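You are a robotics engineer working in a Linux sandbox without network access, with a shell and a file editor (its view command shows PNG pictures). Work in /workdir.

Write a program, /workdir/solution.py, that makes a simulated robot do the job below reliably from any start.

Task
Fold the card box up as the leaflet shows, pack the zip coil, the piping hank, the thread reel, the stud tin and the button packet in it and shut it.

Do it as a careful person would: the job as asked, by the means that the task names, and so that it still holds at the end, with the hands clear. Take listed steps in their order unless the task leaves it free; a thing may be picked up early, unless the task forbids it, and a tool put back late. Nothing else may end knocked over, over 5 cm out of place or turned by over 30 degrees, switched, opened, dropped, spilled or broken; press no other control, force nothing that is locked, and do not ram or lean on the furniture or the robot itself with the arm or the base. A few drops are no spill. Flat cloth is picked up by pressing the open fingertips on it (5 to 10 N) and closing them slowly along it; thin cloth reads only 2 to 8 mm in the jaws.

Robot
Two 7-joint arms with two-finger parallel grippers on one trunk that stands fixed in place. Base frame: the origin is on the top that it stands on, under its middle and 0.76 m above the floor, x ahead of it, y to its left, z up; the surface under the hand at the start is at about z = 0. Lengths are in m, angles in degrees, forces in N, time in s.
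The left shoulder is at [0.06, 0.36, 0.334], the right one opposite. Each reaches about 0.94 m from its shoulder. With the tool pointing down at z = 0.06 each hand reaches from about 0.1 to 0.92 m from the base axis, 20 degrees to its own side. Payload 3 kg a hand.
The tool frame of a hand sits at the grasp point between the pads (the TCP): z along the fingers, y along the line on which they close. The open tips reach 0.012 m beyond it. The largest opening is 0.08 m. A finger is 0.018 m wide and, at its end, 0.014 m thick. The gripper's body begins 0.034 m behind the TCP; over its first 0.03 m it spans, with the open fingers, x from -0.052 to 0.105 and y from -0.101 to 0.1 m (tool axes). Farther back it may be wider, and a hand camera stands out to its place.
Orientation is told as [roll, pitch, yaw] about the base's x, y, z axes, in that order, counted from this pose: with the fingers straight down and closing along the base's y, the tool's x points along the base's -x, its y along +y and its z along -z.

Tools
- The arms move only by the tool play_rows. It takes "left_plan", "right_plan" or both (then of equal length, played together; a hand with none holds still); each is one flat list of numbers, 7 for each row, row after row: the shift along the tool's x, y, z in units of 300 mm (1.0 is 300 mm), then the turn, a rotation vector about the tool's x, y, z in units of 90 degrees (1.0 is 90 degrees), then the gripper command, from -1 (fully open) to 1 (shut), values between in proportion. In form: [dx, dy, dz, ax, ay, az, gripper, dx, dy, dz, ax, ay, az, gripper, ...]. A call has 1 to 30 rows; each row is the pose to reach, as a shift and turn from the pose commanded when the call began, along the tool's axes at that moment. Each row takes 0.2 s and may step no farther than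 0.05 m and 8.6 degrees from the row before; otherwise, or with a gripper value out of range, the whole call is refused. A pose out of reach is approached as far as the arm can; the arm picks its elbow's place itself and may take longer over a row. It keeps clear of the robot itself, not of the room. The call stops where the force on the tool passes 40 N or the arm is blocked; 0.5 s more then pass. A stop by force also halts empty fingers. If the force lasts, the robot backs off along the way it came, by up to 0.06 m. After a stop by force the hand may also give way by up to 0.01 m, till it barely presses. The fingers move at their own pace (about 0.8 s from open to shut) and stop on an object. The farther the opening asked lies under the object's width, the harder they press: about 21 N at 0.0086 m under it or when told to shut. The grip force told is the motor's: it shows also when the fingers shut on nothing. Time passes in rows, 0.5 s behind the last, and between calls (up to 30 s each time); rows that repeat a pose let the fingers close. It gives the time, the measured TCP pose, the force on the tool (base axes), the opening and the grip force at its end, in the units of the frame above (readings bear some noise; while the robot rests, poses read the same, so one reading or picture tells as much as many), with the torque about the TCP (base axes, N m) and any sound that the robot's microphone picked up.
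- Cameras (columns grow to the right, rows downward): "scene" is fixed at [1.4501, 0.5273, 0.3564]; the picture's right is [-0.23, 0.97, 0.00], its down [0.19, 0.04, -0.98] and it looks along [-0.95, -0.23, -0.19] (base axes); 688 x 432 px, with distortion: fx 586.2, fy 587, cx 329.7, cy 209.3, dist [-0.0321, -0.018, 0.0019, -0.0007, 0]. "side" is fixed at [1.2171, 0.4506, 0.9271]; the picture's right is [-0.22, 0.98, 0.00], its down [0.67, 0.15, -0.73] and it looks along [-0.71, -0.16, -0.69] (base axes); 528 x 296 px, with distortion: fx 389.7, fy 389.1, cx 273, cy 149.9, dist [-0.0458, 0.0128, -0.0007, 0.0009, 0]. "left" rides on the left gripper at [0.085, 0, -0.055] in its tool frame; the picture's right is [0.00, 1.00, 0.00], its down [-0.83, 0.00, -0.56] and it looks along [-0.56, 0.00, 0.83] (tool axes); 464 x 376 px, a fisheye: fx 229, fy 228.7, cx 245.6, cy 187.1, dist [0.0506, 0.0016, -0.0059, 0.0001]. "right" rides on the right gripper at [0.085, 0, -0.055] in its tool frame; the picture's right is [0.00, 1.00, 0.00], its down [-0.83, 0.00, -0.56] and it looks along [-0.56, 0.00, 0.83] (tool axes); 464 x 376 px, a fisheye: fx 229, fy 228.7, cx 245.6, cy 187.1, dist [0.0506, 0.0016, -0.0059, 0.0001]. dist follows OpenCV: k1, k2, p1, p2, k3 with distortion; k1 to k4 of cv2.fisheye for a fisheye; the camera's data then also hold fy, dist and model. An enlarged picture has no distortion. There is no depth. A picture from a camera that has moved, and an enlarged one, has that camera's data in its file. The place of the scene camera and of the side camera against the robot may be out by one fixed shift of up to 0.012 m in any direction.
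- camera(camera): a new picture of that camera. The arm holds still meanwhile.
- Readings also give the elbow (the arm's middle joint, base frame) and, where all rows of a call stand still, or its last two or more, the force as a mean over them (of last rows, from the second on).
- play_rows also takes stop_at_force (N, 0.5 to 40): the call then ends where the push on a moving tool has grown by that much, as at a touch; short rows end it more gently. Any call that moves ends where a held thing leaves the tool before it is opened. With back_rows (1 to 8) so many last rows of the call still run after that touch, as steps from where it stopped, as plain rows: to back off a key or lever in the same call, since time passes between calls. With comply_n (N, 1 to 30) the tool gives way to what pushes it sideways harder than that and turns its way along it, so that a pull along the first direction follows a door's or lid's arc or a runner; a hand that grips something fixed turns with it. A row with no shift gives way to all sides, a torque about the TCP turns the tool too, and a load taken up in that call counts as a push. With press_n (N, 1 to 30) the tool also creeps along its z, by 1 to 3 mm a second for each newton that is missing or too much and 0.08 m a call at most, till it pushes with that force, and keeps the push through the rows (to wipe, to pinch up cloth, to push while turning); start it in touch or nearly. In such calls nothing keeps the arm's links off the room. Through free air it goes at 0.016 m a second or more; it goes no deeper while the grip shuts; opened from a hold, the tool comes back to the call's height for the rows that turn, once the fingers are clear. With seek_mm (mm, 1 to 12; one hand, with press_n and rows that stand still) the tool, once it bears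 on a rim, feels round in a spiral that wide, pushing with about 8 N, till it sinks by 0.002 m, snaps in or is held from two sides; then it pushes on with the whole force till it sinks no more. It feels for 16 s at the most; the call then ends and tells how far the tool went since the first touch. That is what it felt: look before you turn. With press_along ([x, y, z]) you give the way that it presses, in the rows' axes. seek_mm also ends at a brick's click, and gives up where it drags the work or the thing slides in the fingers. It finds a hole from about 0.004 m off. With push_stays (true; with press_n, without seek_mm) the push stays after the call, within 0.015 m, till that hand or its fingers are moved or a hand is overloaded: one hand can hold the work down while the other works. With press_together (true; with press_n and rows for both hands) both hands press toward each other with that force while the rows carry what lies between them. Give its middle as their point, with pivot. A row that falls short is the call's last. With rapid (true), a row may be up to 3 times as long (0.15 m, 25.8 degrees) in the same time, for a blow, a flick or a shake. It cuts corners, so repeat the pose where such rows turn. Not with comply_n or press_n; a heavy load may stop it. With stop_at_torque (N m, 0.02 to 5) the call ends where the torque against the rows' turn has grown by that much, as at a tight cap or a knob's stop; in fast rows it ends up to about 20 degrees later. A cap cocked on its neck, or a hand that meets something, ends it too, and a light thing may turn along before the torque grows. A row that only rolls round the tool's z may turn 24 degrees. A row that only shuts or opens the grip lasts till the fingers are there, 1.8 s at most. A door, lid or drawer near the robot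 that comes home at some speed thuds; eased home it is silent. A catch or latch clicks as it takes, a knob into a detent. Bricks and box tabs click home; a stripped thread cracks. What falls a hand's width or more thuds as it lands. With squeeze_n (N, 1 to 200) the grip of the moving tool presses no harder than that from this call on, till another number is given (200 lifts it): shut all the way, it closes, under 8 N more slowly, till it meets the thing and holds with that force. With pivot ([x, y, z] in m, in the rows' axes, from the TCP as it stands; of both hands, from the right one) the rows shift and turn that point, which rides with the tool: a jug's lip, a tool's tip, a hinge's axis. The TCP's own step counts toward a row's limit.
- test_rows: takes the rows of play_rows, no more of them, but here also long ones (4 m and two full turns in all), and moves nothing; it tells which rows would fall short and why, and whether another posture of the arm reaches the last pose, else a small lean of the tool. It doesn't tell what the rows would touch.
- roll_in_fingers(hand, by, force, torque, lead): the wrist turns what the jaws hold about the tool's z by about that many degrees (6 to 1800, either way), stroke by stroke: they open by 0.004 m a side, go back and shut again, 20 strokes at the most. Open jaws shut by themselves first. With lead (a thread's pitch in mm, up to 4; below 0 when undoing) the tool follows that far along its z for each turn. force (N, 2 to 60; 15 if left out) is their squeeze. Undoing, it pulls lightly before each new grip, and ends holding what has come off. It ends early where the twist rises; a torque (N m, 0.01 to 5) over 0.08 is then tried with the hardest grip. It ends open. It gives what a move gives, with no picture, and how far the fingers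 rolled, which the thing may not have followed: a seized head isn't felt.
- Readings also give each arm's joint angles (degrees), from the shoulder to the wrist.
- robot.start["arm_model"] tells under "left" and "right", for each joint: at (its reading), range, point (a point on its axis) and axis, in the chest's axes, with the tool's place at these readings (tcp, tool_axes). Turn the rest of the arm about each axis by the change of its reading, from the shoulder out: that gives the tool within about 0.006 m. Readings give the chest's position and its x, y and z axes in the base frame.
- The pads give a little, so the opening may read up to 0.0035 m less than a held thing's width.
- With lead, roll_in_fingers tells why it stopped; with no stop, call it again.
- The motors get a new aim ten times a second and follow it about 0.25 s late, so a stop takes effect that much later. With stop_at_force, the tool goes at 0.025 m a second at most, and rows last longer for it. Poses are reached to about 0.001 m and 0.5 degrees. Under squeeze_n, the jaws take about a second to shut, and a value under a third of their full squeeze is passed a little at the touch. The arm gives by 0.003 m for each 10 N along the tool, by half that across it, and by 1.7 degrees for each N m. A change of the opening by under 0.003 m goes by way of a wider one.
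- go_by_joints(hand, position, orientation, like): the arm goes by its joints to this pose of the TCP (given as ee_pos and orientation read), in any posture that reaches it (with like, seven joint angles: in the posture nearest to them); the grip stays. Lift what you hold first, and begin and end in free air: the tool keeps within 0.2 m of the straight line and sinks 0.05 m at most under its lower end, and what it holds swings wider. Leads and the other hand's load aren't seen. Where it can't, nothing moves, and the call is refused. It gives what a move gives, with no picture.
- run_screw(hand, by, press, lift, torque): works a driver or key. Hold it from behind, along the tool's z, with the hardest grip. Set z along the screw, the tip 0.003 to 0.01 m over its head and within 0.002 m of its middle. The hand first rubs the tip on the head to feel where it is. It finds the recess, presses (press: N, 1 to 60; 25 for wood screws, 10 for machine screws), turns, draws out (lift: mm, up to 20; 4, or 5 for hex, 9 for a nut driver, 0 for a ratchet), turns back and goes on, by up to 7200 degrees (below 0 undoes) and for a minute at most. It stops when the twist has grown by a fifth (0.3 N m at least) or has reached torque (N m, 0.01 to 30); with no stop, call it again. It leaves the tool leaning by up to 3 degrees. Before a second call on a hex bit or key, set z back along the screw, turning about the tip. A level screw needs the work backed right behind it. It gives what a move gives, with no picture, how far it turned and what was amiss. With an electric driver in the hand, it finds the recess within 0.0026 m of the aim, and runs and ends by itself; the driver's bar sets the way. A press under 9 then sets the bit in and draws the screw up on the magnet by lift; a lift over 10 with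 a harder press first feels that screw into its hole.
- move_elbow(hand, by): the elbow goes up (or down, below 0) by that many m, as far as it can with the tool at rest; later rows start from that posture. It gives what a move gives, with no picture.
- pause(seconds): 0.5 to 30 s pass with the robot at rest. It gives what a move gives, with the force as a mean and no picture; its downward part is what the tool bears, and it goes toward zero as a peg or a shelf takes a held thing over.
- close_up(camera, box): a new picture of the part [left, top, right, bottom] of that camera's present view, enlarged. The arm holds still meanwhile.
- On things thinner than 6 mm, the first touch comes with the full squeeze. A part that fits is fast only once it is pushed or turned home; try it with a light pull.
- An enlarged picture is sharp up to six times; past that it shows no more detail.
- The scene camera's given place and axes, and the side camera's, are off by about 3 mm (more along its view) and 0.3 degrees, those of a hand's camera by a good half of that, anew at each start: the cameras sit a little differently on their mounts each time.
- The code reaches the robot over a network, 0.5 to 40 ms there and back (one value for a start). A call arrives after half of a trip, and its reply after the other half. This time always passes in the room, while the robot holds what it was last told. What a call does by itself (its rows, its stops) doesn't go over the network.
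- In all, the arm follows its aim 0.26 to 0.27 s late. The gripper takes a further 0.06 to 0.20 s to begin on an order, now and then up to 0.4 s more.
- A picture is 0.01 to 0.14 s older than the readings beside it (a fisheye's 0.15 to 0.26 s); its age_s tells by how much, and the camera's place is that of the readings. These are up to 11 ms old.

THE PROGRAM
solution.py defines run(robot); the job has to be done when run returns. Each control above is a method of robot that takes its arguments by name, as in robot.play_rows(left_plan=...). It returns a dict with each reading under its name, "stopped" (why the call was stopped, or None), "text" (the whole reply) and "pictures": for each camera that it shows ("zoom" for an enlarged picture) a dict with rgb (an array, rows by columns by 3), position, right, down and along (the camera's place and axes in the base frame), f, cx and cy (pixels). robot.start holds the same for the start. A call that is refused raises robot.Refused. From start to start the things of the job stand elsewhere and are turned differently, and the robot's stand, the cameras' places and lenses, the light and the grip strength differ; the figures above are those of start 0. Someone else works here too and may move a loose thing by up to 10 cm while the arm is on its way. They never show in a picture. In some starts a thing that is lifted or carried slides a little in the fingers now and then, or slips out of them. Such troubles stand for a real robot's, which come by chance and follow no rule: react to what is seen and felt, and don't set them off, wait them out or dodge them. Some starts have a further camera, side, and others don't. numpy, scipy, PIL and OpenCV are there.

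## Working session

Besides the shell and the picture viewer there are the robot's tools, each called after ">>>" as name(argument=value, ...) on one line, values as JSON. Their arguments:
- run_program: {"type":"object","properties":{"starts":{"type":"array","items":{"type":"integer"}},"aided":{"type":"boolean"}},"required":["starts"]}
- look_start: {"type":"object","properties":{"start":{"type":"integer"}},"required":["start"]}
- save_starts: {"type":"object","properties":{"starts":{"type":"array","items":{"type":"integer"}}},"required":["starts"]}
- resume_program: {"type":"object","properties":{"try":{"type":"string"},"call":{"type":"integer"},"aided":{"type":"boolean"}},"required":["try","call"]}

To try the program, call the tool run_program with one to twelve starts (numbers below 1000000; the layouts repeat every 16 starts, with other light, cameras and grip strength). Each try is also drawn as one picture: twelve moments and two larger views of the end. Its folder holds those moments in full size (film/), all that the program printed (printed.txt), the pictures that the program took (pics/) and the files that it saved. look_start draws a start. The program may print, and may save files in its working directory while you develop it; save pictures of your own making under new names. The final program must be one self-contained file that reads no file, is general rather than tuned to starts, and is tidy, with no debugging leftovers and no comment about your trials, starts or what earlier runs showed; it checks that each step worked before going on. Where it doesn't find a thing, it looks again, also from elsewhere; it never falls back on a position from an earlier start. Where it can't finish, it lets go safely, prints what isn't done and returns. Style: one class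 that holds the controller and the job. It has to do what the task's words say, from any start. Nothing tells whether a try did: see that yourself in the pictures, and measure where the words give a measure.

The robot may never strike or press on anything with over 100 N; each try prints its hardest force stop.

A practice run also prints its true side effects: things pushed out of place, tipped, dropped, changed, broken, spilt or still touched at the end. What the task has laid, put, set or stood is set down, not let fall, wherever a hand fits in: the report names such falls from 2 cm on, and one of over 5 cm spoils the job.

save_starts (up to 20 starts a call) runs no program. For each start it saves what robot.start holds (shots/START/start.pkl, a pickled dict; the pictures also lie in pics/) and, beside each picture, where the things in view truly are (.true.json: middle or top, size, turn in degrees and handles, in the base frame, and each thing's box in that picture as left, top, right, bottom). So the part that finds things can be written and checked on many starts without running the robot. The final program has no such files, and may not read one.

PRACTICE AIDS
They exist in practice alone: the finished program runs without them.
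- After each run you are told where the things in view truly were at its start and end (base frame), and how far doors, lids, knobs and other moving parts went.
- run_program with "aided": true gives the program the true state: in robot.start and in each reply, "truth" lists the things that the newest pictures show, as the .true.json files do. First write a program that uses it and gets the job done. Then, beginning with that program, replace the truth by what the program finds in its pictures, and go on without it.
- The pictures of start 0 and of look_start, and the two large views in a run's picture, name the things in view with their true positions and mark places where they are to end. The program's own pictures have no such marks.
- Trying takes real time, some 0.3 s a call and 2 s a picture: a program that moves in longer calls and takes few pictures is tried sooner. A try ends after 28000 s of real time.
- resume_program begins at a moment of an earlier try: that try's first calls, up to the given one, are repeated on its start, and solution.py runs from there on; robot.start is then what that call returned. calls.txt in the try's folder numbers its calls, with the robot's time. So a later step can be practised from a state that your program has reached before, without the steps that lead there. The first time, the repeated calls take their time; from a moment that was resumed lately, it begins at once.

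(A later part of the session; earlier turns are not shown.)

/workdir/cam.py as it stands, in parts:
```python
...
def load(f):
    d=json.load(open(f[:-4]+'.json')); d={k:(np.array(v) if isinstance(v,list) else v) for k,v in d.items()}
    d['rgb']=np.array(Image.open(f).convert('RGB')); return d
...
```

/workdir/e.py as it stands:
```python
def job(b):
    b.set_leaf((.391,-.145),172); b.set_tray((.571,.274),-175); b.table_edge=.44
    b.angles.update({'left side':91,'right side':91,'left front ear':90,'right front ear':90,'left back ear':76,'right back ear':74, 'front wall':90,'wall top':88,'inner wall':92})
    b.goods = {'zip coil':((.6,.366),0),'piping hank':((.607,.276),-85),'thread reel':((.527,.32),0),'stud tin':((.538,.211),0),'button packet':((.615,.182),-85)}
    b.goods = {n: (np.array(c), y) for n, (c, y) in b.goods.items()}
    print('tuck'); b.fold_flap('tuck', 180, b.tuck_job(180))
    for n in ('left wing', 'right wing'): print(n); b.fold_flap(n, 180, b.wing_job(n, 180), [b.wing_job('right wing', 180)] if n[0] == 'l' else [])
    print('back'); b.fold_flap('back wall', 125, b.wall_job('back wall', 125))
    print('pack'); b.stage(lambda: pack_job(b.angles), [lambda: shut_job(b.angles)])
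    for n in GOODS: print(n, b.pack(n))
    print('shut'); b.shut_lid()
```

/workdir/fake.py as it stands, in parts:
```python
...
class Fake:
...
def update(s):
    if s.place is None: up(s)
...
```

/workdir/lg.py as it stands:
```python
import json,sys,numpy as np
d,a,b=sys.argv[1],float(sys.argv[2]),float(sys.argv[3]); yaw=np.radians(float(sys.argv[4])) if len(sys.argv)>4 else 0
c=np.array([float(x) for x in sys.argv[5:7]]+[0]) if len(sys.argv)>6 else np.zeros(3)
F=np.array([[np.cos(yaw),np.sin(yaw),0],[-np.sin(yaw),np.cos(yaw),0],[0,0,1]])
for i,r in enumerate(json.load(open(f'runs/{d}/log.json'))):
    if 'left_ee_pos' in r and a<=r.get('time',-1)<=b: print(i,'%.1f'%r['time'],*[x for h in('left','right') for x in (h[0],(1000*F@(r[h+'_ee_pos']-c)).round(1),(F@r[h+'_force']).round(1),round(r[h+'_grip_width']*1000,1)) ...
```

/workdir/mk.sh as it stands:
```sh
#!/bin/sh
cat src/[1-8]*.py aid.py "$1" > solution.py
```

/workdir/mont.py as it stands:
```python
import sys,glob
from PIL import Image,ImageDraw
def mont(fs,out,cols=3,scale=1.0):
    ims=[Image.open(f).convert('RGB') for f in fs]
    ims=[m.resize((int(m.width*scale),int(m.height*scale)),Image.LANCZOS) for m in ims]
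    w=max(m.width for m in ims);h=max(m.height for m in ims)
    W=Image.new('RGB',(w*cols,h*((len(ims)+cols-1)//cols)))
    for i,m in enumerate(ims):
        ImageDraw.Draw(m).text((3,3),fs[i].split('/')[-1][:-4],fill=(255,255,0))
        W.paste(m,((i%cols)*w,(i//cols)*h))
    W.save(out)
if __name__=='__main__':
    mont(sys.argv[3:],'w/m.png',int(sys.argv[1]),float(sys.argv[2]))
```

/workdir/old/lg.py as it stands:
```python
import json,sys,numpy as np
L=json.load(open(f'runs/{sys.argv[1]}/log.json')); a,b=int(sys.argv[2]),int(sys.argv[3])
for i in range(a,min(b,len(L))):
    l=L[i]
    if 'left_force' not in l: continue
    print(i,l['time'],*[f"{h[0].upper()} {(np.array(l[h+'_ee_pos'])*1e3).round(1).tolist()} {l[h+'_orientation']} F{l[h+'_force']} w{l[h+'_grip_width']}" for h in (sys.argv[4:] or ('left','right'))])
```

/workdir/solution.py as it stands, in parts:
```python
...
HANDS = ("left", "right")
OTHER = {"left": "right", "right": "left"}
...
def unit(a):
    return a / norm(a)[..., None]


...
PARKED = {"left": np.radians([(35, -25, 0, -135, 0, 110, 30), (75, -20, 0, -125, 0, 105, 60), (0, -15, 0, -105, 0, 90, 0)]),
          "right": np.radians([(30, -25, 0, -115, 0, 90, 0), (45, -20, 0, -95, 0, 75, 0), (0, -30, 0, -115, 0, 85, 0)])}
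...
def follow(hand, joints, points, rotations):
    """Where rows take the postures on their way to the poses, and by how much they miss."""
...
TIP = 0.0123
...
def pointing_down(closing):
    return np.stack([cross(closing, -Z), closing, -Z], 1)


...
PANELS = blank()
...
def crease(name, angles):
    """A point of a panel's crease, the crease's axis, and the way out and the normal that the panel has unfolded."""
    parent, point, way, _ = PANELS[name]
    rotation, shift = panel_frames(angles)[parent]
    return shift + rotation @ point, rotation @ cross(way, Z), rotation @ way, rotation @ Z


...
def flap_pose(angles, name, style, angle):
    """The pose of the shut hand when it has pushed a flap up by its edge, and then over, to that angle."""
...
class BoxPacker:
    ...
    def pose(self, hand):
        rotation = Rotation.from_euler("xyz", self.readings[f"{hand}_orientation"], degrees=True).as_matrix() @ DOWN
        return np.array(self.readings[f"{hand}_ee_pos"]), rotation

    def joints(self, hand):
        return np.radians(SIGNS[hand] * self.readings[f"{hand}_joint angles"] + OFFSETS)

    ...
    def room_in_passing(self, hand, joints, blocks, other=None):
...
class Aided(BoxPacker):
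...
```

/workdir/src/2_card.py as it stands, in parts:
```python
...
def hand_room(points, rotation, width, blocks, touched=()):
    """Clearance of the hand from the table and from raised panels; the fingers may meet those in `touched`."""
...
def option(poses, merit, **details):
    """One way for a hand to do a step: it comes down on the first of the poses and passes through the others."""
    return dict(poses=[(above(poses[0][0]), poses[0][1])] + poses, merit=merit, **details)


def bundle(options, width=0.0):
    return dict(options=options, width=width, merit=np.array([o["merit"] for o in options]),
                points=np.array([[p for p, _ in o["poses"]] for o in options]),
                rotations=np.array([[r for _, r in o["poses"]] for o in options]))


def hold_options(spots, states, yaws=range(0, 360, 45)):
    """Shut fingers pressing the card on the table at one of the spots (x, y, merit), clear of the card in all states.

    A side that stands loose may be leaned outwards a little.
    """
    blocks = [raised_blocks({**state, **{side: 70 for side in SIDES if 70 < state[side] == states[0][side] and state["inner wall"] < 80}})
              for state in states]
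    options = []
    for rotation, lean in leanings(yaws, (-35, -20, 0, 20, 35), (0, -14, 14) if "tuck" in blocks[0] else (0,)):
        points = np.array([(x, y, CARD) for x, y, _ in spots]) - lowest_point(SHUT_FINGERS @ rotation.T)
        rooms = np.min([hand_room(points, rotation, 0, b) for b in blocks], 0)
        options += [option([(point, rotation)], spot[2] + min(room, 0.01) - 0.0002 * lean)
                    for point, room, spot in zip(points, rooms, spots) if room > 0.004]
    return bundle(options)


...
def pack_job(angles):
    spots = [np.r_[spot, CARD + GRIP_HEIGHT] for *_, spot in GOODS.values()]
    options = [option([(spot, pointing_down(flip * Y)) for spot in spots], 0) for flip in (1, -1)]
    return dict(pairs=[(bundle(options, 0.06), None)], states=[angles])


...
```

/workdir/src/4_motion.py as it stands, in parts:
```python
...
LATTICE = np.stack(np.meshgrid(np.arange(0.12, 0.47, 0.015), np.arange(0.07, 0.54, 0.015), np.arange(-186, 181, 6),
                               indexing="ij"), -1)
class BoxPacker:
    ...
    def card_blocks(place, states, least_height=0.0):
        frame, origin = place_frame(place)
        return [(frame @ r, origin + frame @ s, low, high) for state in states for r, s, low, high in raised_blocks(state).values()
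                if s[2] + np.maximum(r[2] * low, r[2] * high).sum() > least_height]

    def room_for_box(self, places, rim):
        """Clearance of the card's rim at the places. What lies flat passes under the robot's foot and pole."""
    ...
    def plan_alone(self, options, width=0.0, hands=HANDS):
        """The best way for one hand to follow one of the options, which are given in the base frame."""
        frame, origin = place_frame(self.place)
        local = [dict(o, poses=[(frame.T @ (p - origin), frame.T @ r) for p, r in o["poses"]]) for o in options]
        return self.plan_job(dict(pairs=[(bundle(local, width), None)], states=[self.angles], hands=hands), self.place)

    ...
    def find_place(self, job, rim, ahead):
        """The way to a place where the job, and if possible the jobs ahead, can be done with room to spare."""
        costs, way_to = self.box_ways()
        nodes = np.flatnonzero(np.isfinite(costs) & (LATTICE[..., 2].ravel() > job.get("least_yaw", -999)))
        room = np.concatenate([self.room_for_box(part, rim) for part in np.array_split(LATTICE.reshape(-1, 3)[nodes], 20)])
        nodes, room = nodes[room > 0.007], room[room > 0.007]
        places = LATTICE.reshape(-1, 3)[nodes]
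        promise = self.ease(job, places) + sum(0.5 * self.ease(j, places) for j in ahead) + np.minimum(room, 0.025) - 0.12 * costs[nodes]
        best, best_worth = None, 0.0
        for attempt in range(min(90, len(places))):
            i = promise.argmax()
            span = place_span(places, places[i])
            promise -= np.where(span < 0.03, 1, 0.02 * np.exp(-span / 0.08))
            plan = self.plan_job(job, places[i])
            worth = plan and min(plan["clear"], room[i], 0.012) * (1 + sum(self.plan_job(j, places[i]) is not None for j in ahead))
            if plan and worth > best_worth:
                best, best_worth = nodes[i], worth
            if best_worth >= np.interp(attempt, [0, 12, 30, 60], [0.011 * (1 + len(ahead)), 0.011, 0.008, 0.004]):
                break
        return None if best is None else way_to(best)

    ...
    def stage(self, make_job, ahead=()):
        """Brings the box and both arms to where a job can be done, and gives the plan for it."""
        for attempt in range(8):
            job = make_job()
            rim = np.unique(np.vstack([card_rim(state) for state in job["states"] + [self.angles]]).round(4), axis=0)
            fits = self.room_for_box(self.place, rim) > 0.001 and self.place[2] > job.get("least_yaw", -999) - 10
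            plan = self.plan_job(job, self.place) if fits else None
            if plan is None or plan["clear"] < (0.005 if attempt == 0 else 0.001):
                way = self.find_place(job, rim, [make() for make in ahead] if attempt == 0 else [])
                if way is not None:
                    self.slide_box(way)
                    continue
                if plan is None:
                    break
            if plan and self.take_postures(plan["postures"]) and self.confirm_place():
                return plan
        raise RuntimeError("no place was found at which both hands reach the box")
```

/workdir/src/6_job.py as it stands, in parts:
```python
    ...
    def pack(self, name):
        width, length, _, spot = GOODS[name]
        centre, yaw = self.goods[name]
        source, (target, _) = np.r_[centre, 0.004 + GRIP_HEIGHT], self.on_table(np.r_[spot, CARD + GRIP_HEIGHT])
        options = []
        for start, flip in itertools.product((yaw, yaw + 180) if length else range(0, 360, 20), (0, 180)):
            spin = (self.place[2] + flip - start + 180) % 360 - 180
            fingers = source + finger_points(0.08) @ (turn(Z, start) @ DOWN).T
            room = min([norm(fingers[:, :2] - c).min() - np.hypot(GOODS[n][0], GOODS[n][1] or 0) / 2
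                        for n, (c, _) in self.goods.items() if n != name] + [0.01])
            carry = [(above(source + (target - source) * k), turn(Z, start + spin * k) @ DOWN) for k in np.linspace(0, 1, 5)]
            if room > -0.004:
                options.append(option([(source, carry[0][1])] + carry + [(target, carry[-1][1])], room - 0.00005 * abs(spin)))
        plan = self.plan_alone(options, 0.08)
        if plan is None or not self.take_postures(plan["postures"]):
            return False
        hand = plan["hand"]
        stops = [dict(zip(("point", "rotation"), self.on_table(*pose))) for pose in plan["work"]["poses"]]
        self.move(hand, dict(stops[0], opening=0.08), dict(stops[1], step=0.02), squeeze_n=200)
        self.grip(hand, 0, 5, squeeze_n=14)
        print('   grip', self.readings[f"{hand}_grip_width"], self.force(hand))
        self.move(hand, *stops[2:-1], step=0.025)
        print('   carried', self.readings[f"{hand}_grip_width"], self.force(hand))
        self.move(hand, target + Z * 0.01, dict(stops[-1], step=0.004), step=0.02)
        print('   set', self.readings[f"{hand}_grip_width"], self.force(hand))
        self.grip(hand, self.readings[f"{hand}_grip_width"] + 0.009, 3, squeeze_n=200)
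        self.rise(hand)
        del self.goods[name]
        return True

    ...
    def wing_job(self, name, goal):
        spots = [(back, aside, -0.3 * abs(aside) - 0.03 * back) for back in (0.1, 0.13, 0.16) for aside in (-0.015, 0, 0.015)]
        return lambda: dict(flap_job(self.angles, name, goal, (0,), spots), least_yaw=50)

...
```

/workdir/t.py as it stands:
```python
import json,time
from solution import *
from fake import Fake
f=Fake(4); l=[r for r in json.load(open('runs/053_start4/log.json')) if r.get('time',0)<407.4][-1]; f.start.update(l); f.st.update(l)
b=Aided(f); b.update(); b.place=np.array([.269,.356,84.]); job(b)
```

```bash
cd /workdir; export OMP_NUM_THREADS=1 OPENBLAS_NUM_THREADS=1; python3 - <<'EOF'
p='src/2_card.py'; s=open(p).read()
s=s.replace('''    return dict(pairs=[(bundle(options, 0.06), None)], states=[angles])''','''    return dict(pairs=[(bundle(options, 0.06), None)], states=[angles], hands=("left",), yaws=(-100, 100))''')
open(p,'w').write(s)
p='src/4_motion.py'; s=open(p).read()
s=s.replace('''        nodes = np.flatnonzero(np.isfinite(costs) & (LATTICE[..., 2].ravel() > job.get("least_yaw", -999)))''','''        low, high = job.get("yaws", (-999, 999))
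        nodes = np.flatnonzero(np.isfinite(costs) & (LATTICE[..., 2].ravel() > low) & (LATTICE[..., 2].ravel() < high))''')
s=s.replace('''            fits = self.room_for_box(self.place, rim) > 0.001 and self.place[2] > job.get("least_yaw", -999) - 10''','''            low, high = job.get("yaws", (-999, 999))
            fits = self.room_for_box(self.place, rim) > 0.001 and low - 10 < self.place[2] < high + 10''')
open(p,'w').write(s)
p='src/6_job.py'; s=open(p).read()
s=s.replace("least_yaw=50","yaws=(50, 999)")
s=s.replace('''            if room > -0.004:
                options.append(option([(source, carry[0][1])] + carry + [(target, carry[-1][1])], room - 0.00005 * abs(spin)))
        plan = self.plan_alone(options, 0.08)
''','''            if room > -0.004 and all(hand_room(*pose, 0.08, blocks) > 0.005 for pose in carry):
                options.append(option([(source, carry[0][1])] + carry + [(target, carry[-1][1])], room - 0.00005 * abs(spin)))
        tray, self.tray = self.tray, (*self.tray[:3], self.tray[3] * [1, 1, 0])
        plan, self.tray = self.plan_alone(options, 0.08), tray
''')
s=s.replace('''        options = []
        for start, flip in''','''        options, blocks = [], dict(enumerate(self.card_blocks(self.place, [self.angles])))
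        for start, flip in''')
open(p,'w').write(s)
EOF
./mk.sh e.py; time python3 t.py | tail -12
```

```text
   set 0.003 [0.7 1.3 0.1]
button packet True
   grip 0.003 [0.7 1.3 0.1]
   carried 0.003 [0.7 1.3 0.1]
   set 0.003 [0.7 1.3 0.1]
zip coil True
   grip 0.003 [ 0.2  0.7 -0.4]
   carried 0.003 [ 0.2  0.7 -0.4]
   set 0.003 [ 0.2  0.7 -0.4]
stud tin True
shut
  left works, clear 0.018 [ 0.  0. 90.]
real	0m40.147s
user	0m34.792s
sys	0m5.265s
```

>>> resume_program(try="runs/053_start4", call=208, aided=true)

```text
start 4: the program crashed; ended at 658 s after 96 calls; force stops 0; side effects: none; picture: runs/054_start4/film.png
truly, at the start (base frame, m): card box middle [0.279, 0.179, 0.002], turned 112.0 degrees; zip coil middle [0.6, 0.366, 0.017], turned -175.0 degrees; card box inside top [0.278, 0.178, 0.003], turned 112.0 degrees; piping hank middle [0.607, 0.276, 0.016], turned -175.0 degrees; thread reel middle [0.527, 0.32, 0.018], turned -175.0 degrees; stud tin middle [0.538, 0.211, 0.015], turned -175.0 degrees; button packet middle [0.615, 0.182, 0.016], turned -175.0 degrees; card box right front ear middle [0.335, 0.34, 0.002], turned to -0.0 degrees (shut 90.0, open 0.0); card box inner wall middle [0.439, 0.245, 0.002], turned to -0.0 degrees (shut 90.0, open 0.0); card box wall top middle [0.412, 0.233, 0.002], turned to -0.0 degrees (shut 90.0, open 0.0); card box front wall middle [0.384, 0.222, 0.002], turned to -0.0 degrees (shut 90.0, open 0.0); card box right side middle [0.231, 0.297, 0.002], turned to 0.0 degrees (shut 90.0, open 0.0); leaflet middle [0.391, -0.145, 0.133], turned 172.0 degrees; card box left front ear middle [0.432, 0.103, 0.002], turned to -0.0 degrees (shut 90.0, open 0.0); notions tray middle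 [0.571, 0.274, 0.006], turned -175.0 degrees; iron heat dial middle [0.92, -0.035, 0.087], turned to 0.0 degrees (shut 0.0, open 270.0)
truly, at the end (base frame, m): card box middle [0.361, 0.326, 0.002], turned -174.0 degrees; zip coil middle [0.6, 0.366, 0.017], turned -175.0 degrees; card box inside top [0.361, 0.324, 0.003], turned -174.0 degrees; piping hank middle [0.607, 0.276, 0.016], turned -175.0 degrees; thread reel middle [0.527, 0.32, 0.018], turned -175.0 degrees; stud tin middle [0.538, 0.211, 0.015], turned -175.0 degrees; button packet middle [0.615, 0.182, 0.016], turned -175.0 degrees; card box wall top middle [0.352, 0.409, 0.055], turned to 86.8 degrees (shut 90.0, open 0.0); card box inner wall middle [0.353, 0.405, 0.029], turned to 92.4 degrees (shut 90.0, open 0.0); card box front wall middle [0.352, 0.412, 0.028], turned to 89.5 degrees (shut 90.0, open 0.0); card box right front ear middle [0.281, 0.401, 0.027], turned to 89.6 degrees (shut 90.0, open 0.0); card box right side middle [0.261, 0.315, 0.028], turned to 91.4 degrees (shut 90.0, open 0.0); card box left side middle [0.462, 0.336, 0.028], turned to 91.2 degrees (shut 90.0, open 0.0); card box left back ear middle [0.443, 0.243, 0.027], turned to 75.7 degrees (shut 90.0, open 0.0); card box right back ear middle [0.299, 0.227, 0.027], turned to 74.0 degrees (shut 90.0, open 0.0); card box back wall middle [0.373, 0.213, 0.002], turned to -0.0 degrees (shut 90.0, open 0.0)
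truly, parts that move: card box right front ear turns from 90 (shut) to 0 (open) degrees: -0 at the start, -0 to 90 on the way, 89.6 at the end; card box inner wall turns from 90 (shut) to 0 (open) degrees: -0 at the start, -0 to 109 on the way, 92.4 at the end; card box wall top turns from 90 (shut) to 0 (open) degrees: -0 at the start, -0 to 97.1 on the way, 86.8 at the end; card box front wall turns from 90 (shut) to 0 (open) degrees: -0 at the start, -0 to 90.3 on the way, 89.5 at the end; card box right side turns from 90 (shut) to 0 (open) degrees: 0 at the start, 0 to 91.5 on the way, 91.4 at the end; card box left front ear turns from 90 (shut) to 0 (open) degrees: -0 at the start, -0 to 89.9 on the way, 89.6 at the end; iron heat dial turns from 0 (shut) to 270 (open) degrees: 0 at the start, 0 to 0 on the way, 0 at the end; card box right back ear turns from 90 (shut) to 0 (open) degrees: -38.7 at the start, -41.3 to 142.5 on the way, 74 at the end
 0.012 cpu=23
   at [ 0.344  0.355 78.   ]
  left works, clear 0.009 [ 8.  0. 90.] hold [-0.248  0.064  0.021] [ 17.  34. 100.]
   crack 9.8
   t=580 cpu=47 FW:90 WT:88 IW:91 tuck:75 LS:91 LW:11 LFE:90 LBE:76 RS:91 RFE:90 RBE:74 [ 0.344  0.356 78.   ]
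   peak F [-0.6  1.2  8.2] H [-7.3  1.3 26.6] w 0.0 FW:90 WT:88 IW:91 tuck:75 LS:91 LW:172 LFE:90 LBE:76 RS:91 RFE:90 RBE:74
   peak F [-0.3  0.4  0.7] H [-8.3  1.  24.9] w 0.0 FW:90 WT:88 IW:91 tuck:75 LS:91 LW:93 LFE:90 LBE:76 RS:91 RFE:90 RBE:74
   t=604 cpu=47 FW:90 WT:88 IW:91 tuck:75 LS:91 LW:93 LFE:90 LBE:76 RS:91 RFE:90 RBE:74 [ 0.344  0.356 78.   ]
right wing
  slide [ 0.344  0.356 78.   ] -> [ 0.36   0.325 96.   ] room 0.020 cpu=55
  slide [ 0.344  0.356 78.   ] -> [ 0.36   0.325 96.   ] room 0.020 cpu=96
  slide [ 0.344  0.356 78.   ] -> [  0.33    0.355 102.   ] room 0.024 cpu=133
  slide [ 0.344  0.356 78.   ] -> [  0.33    0.355 102.   ] room 0.024 cpu=177
  slide [ 0.344  0.356 78.   ] -> [  0.33    0.355 102.   ] room 0.024 cpu=218
  slide [ 0.344  0.356 78.   ] -> [ 0.36   0.325 96.   ] room 0.020 cpu=252
  slide [ 0.344  0.356 78.   ] -> [ 0.36   0.325 96.   ] room 0.020 cpu=286
  slide [ 0.344  0.356 78.   ] -> [ 0.36   0.325 96.   ] room 0.020 cpu=330
STOP stopped (right hand): the arm was blocked; the commanded pose is now the me
   at [ 0.361  0.326 96.   ]
Traceback (most recent call last):
  File "solution.py", line 1196, in run
    try: b.locate_box(); print(b.state()); job(b)
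                                           ~~~^^^
  File "solution.py", line 1204, in job
    for n in ('left wing', 'right wing'): print(n); b.fold_flap(n, 180, b.wing_job(n, 180), [b.wing_job('right wing', 180)] if n[0] == 'l' else [])
                                                    ~~~~~~~~~~~^^^^^^^^^^^^^^^^^^^^^^^^^^^^^^^^^^^^^^^^^^^^^^^^^^^^^^^^^^^^^^^^^^^^^^^^^^^^^^^^^^^^
  File "solution.py", line 1013, in fold_flap
    plan = self.stage(make_job, ahead)
  File "solution.py", line 1191, in stage
    p = super().stage(*a); ori = lambda R: Rotation.from_matrix(R@DOWN).as_euler('xyz', degrees=True).round()
  File "solution.py", line 970, in stage
    raise RuntimeError("no place was found at which both hands reach the box")
RuntimeError: no place was found at which both hands reach the box
```

```bash
cd /workdir; head -16 runs/054_start4/printed.txt; python3 - <<'EOF'
import json,numpy as np
L=json.load(open('runs/054_start4/log.json'))
for i,r in enumerate(L):
    if 'refused' in r: print(i,'REF',r['text'][:100],np.round(r['refused']['like']),r['now'])
    elif r['time']>596: print(i,r['time'],r.get('call'),r['left_ee_pos'],r['left_joint angles'],r['right_ee_pos'],r['right_joint angles'],r.get('like') and np.round(r['like']))
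EOF
```

```text
   at [ 0.269  0.355 84.   ]
FW:90 WT:89 IW:90 LS:91 LW:1 LFE:90 LBE:76 RBE:74
tuck
  slide [ 0.269  0.355 84.   ] -> [ 0.36  0.43 84.  ] room 0.013 cpu=5
   at [ 0.36   0.429 84.   ]
  right works, clear 0.013 [0. 0. 0.] hold [-0.163 -0.015  0.018] [  0. -20. 180.]
   crack 13.3
   t=465 cpu=8 FW:90 WT:89 IW:90 tuck:10 LS:91 LW:1 LFE:90 LBE:76 RS:91 RFE:90 RBE:74 [ 0.361  0.431 84.   ]
   peak F [-2.8  1.4  9.2] H [ 3.1  4.8 31.1] w 0.0 FW:90 WT:89 IW:90 tuck:172 LS:91 LFE:90 LBE:76 RS:91 RFE:90 RBE:74
   peak F [-5.2  1.5  7.3] H [ 3.1  4.3 30.8] w 0.0 FW:90 WT:89 IW:90 tuck:50 LS:91 LFE:90 LBE:76 RS:91 RFE:90 RBE:74
   t=493 cpu=8 FW:90 WT:89 IW:90 tuck:75 LS:91 LFE:90 LBE:76 RS:91 RFE:90 RBE:74 [ 0.361  0.431 84.   ]
left wing
  slide [ 0.361  0.431 84.   ] -> [ 0.345  0.355 78.   ] room 0.012 cpu=23
   at [ 0.344  0.355 78.   ]
  left works, clear 0.009 [ 8.  0. 90.] hold [-0.248  0.064  0.021] [ 17.  34. 100.]
   crack 9.8Traceback (most recent call last):
  File "<stdin>", line 5, in <module>
KeyError: 'time'
```

View /workdir/runs/054_start4/film.png

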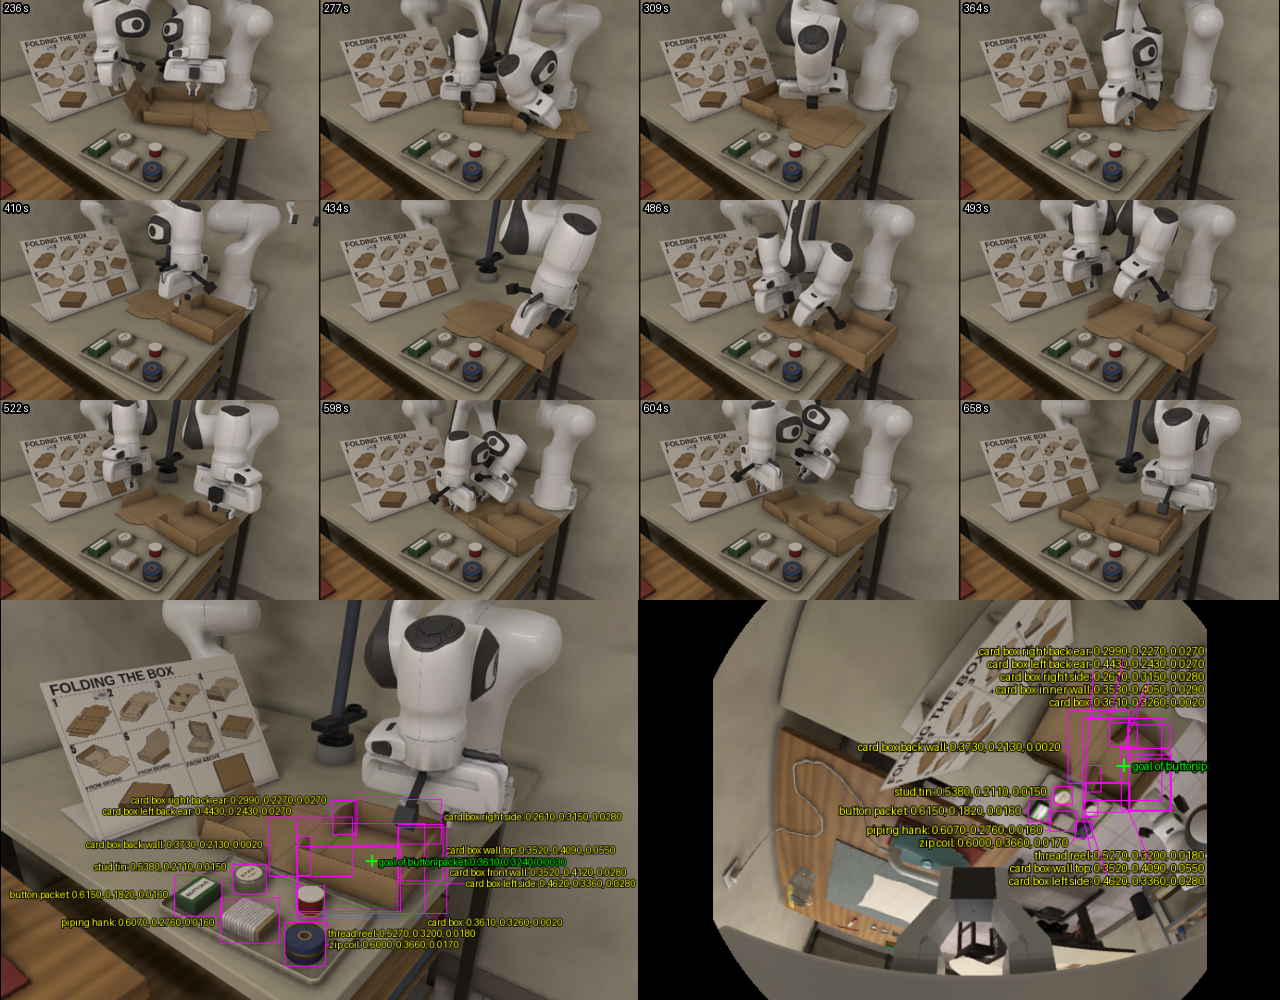

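```bash
cd /workdir; export OMP_NUM_THREADS=1 OPENBLAS_NUM_THREADS=1; python3 - <<'EOF'
import json,numpy as np
L=json.load(open('runs/054_start4/log.json'))
for i,r in enumerate(L):
    if 'refused' in r: print(i,'REF',r['text'][:100],np.round(r['refused']['like']),r['now'])
    elif r.get('time',0)>600: print(i,r['time'],r.get('call'),r['left_ee_pos'],r['left_joint angles'],r['right_ee_pos'],r['right_joint angles'],r.get('like') and np.round(r['like']))
from solution import *
A=dict.fromkeys(PANELS,0.); A['tuck']=10
for lean in (0,15):
  st=dict(upright=pointing_down(crease('tuck',A)[1]),along=0,lean=lean)
  print([(a,*(1000*(flap_pose(A,'tuck',st,a)[0]-[-.304,0,TIP]))[[0,2]].round().tolist()) for a in (55,70,90,100,112,118,124,130,136,148,160,172,180)])
EOF
python3 lg.py 054_start4 478 494 84 .361 .431
```

```text
77 601.6 play_rows [0.415, 0.0872, 0.047] [39.0, 19.6, 1.2, 146.1, 32.2, 12.6, -183.3] [0.2297, 0.1268, 0.0177] [83.6, 36.1, -4.3, 119.2, -44.4, 49.3, -55.6] None
80 602.8 play_rows [0.4208, 0.0862, 0.1153] [42.3, 7.9, -4.7, 147.9, 21.0, 22.1, -173.7] [0.2297, 0.1268, 0.0177] [83.6, 36.1, -4.3, 119.2, -44.4, 49.3, -55.6] None
81 604.5 play_rows [0.4207, 0.0862, 0.1155] [42.2, 7.9, -4.6, 147.9, 21.1, 22.2, -173.8] [0.2294, 0.1275, 0.116] [83.8, 23.0, -3.6, 122.8, -40.2, 57.2, -62.8] None
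83 636.5 go_by_joints [0.4208, 0.0861, 0.1155] [42.2, 7.9, -4.6, 147.9, 21.1, 22.2, -173.8] [0.0815, -0.0851, 0.2099] [76.9, -16.8, -1.7, 155.4, 16.0, 73.9, -44.7] [ 79. -17.  -4. 155.  16.  74. -44.]
84 638.1 go_by_joints [0.4208, 0.0861, 0.1155] [42.2, 7.9, -4.6, 147.9, 21.1, 22.2, -173.8] [0.1721, -0.0439, 0.2907] [74.9, -30.8, -13.8, 154.5, 14.6, 65.0, -11.1] [ 77. -31. -15. 155.  14.  65. -10.]
85 640.6 go_by_joints [0.4208, 0.0863, 0.1155] [42.2, 7.9, -4.6, 147.9, 21.1, 22.2, -173.8] [0.4924, -0.3683, 0.4631] [36.3, -27.0, -37.9, 121.9, 4.9, 82.0, 1.9] [ 38. -28. -39. 122.   4.  82.   3.]
86 641.9 go_by_joints [0.4207, 0.0862, 0.1155] [42.2, 7.9, -4.6, 147.9, 21.1, 22.2, -173.8] [0.4779, -0.5229, 0.5034] [25.8, -25.9, -44.2, 112.7, 2.2, 87.6, 5.7] [ -0. -25. -63.  89.  -6.  99.  16.]
87 644.7 go_by_joints [0.4209, 0.0861, 0.1154] [42.1, 7.9, -4.6, 147.9, 21.1, 22.2, -173.8] [0.4178, -0.1538, 0.5304] [29.3, -24.9, 0.4, 114.9, 0.4, 90.1, -0.3] [ 30. -25.   0. 115.   0.  90.   0.]
88 647.1 go_by_joints [0.3624, 0.4371, 0.1153] [7.9, -6.6, -21.5, 162.8, -14.3, 37.6, -192.9] [0.4178, -0.1538, 0.5304] [29.3, -24.9, 0.4, 114.9, 0.4, 90.2, -0.3] [   8.   -7.  -22.  163.  -14.   38. -193.]
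89 647.8 go_by_joints [0.3623, 0.4368, 0.1153] [7.9, -6.6, -21.4, 162.8, -14.3, 37.6, -192.9] [0.4178, -0.1538, 0.5304] [29.3, -24.9, 0.4, 114.9, 0.4, 90.2, -0.3] [ 30. -25.   0. 115.   0.  90.   0.]
90 649.7 play_rows [0.3615, 0.4375, 0.1149] [7.8, -6.7, -21.5, 162.9, -14.4, 37.6, -193.0] [0.4178, -0.1538, 0.5304] [29.3, -24.9, 0.4, 114.9, 0.4, 90.2, -0.3] None
91 651.1 play_rows [0.3619, 0.4385, 0.0435] [7.7, 10.3, -19.4, 161.4, -6.6, 22.8, -197.6] [0.4178, -0.1538, 0.5304] [29.3, -24.9, 0.4, 114.9, 0.4, 90.1, -0.3] None
92 654.0 play_rows [0.3616, 0.4385, 0.0434] [7.6, 10.3, -19.4, 161.4, -6.5, 22.8, -197.7] [0.4178, -0.1538, 0.5304] [29.3, -24.9, 0.4, 114.9, 0.4, 90.2, -0.3] None
93 655.1 play_rows [0.3517, 0.4089, 0.0434] [8.1, 8.8, -15.4, 163.4, 5.3, 23.2, -186.5] [0.4178, -0.1538, 0.5304] [29.3, -24.9, 0.4, 114.9, 0.4, 90.2, -0.3] None
94 656.6 play_rows [0.3518, 0.4088, 0.0434] [8.0, 8.8, -15.4, 163.4, 5.3, 23.2, -186.5] [0.4178, -0.1538, 0.5304] [29.3, -24.9, 0.4, 114.9, 0.4, 90.2, -0.3] None
95 657.8 play_rows [0.3518, 0.4102, 0.1151] [7.4, -8.5, -18.1, 164.9, -5.8, 38.1, -179.0] [0.4178, -0.1537, 0.5304] [29.3, -24.9, 0.4, 114.9, 0.4, 90.2, -0.3] None
[(55, -38.0, 32.0), (70, -27.0, 36.0), (90, -11.0, 36.0), (100, -4.0, 36.0), (112, 3.0, 36.0), (118, 7.0, 35.0), (124, 12.0, 36.0), (130, 15.0, 33.0), (136, 18.0, 30.0), (148, 21.0, 22.0), (160, 21.0, 14.0), (172, 22.0, 7.0), (180, 22.0, 3.0)]
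[(55, -38.0, 32.0), (70, -27.0, 37.0), (90, -13.0, 38.0), (100, -6.0, 38.0), (112, 2.0, 38.0), (118, 6.0, 37.0), (124, 27.0, 38.0), (130, 30.0, 35.0), (136, 33.0, 34.0), (148, 35.0, 27.0), (160, 36.0, 17.0), (172, 36.0, 9.0), (180, 37.0, 5.0)]
32 479.9 l [-163.9  -14.5   17. ] [ 2.4  5.1 31.1] 0.3 r [-274.2  -50.5   48.3] [-1.5 -0.3  1.8] 0.0
33 486.5 l [-163.9  -14.5   17. ] [ 3.1  4.8 31.1] 0.3 r [-266.8  -49.9   21.1] [-2.8  1.4  9.2] 0.0
36 490.4 l [-163.9  -14.6   17. ] [ 3.1  4.3 30.8] 0.3 r [-331.6  -50.6   49. ] [-5.2  1.5  7.3] 0.0
39 491.6 l [-163.9  -14.6   17. ] [ 3.2  4.6 30.4] 0.3 r [-337.4  -49.3  114.3] [0.3 0.  0.4] 0.0
40 493.4 l [-162.8  -13.4  115.2] [-0.2  0.6 -0.1] 0.3 r [-337.1  -49.5  114.1] [-0.4  1.1  0.7] 0.0
```

```bash
cd /workdir; export OMP_NUM_THREADS=1 OPENBLAS_NUM_THREADS=1; cat > t.py <<'EOF'
import json,time
from solution import *
from fake import Fake
f=Fake(4); l=json.load(open('runs/054_start4/log.json'))[81]; f.start.update(l); f.st.update(l)
b=Aided(f); b.update(); b.place=np.array([.344,.356,78.]); b.angles.update({'left side':91,'right side':91,'left front ear':90,'right front ear':90,'left back ear':76,'right back ear':74, 'front wall':90,'wall top':88,'inner wall':92,'left wing':94,'tuck':75})
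blocks=b.card_blocks(b.place,[b.angles])
for h in HANDS:
    q=b.joints(h); o=b.joints(OTHER[h]); p,R=b.pose(h)
    print(h,'now',b.room_in_passing(h,q[None],blocks,o), 'alone',b.room_in_passing(h,q[None],blocks),'parked',b.room_in_passing(h,PARKED[h],blocks,o).round(3))
    for d in ((0,0,1),(1,0,0),(-1,0,0),(0,1,0),(0,-1,0),(1,0,1),(0,1,1),(-1,0,1),(0,-1,1),(1,1,1),(-1,-1,1)):
        qq=q[None]; out=[]
        for k in range(1,7):
            qq,_=follow(h,qq,(p+unit(np.array(d,float))*.03*k)[None],R[None]); out.append(qq[0])
        print('  ',d,(1000*b.room_in_passing(h,np.array(out),blocks,o)).round(), (1000*b.room_in_passing(h,np.array(out),blocks)).round())
EOF
python3 t.py
```

```text
left now [0.01869164] alone [0.04944571] parked [-0.027  0.02  -0.03 ]
   (0, 0, 1) [20. 20. 19. 19. 18. 18.] [ 77. 105. 124. 126. 130. 135.]
   (1, 0, 0) [17. 15. 13. 11.  9.  7.] [54. 54. 54. 54. 54. 54.]
   (-1, 0, 0) [  21.   -5.  -35.  -64.  -86. -103.] [40. 43. 53. 50. 48. 45.]
   (0, 1, 0) [16. 13. 11.  8.  5.  2.] [47. 44. 42. 43. 35. 34.]
   (0, -1, 0) [ 21.  24.  26.   3. -23. -35.] [ 53.  54.  29.   3. -23. -35.]
   (1, 0, 1) [18. 17. 16. 15. 14. 13.] [ 75.  96. 117. 139. 160. 169.]
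   (0, 1, 1) [17. 16. 13. 11.  8.  5.] [ 67.  86. 105. 107. 105. 105.]
   (-1, 0, 1) [21. 14.  1. -5. -1. 10.] [ 62.  82. 101.  95.  91.  88.]
   (0, -1, 1) [21. 23. 24. 26. 27. 28.] [70. 91. 83. 75. 68. 60.]
   (1, 1, 1) [17. 14. 12. 10.  8.  6.] [ 71.  88. 106. 123. 139. 145.]
   (-1, -1, 1) [ 22.  25.  22.  10.  -7. -28.] [60. 75. 81. 72. 64. 56.]
right now [0.01869164] alone [0.02891877] parked [0.168 0.152 0.182]
   (0, 0, 1) [ 13.  -7. -21. -24. -15.  -9.] [27. 26. 25. 24. 23. 22.]
   (1, 0, 0) [ 21.   6. -19. -43. -70. -96.] [48. 54. 54. 50. 40. 42.]
   (-1, 0, 0) [ -1. -15. -35. -53. -70. -69.] [  7. -15. -35. -53. -70. -69.]
   (0, 1, 0) [ -1. -21. -43. -64. -82. -92.] [  9. -18. -43. -64. -76. -71.]
   (0, -1, 0) [ 23.  21.  21.  21.  -5. -31.] [ 23.  21.  21.  21.  -5. -31.]
   (1, 0, 1) [  7. -22. -50. -71. -84. -76.] [ 43.  53.  67.  84.  99. 113.]
   (0, 1, 1) [  2. -10. -32. -49. -59. -82.] [ 15.  -4. -17. -24. -25. -22.]
   (-1, 0, 1) [  2.  -9. -21. -37. -53. -66.] [ 12.  -5. -21. -37. -53. -66.]
   (0, -1, 1) [ 17.   1. -20. -36. -38. -27.] [24. 21. 19. 17. 18. 22.]
   (1, 1, 1) [ 13.  -7. -20. -22. -13. -28.] [25. 18. 17. 23. 33. 49.]
   (-1, -1, 1) [ 12.  -6. -22. -42. -59. -64.] [ 12.  -6. -22. -42. -59. -64.]
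```

```bash
cd /workdir; python3 mont.py 3 1 shots/4/pics/000_scene.png shots/4/pics/000_right.png shots/6/pics/000_scene.png shots/1/pics/000_scene.png shots/0/pics/000_side.png shots/11/pics/000_scene.png
```

```text
(no output)
```

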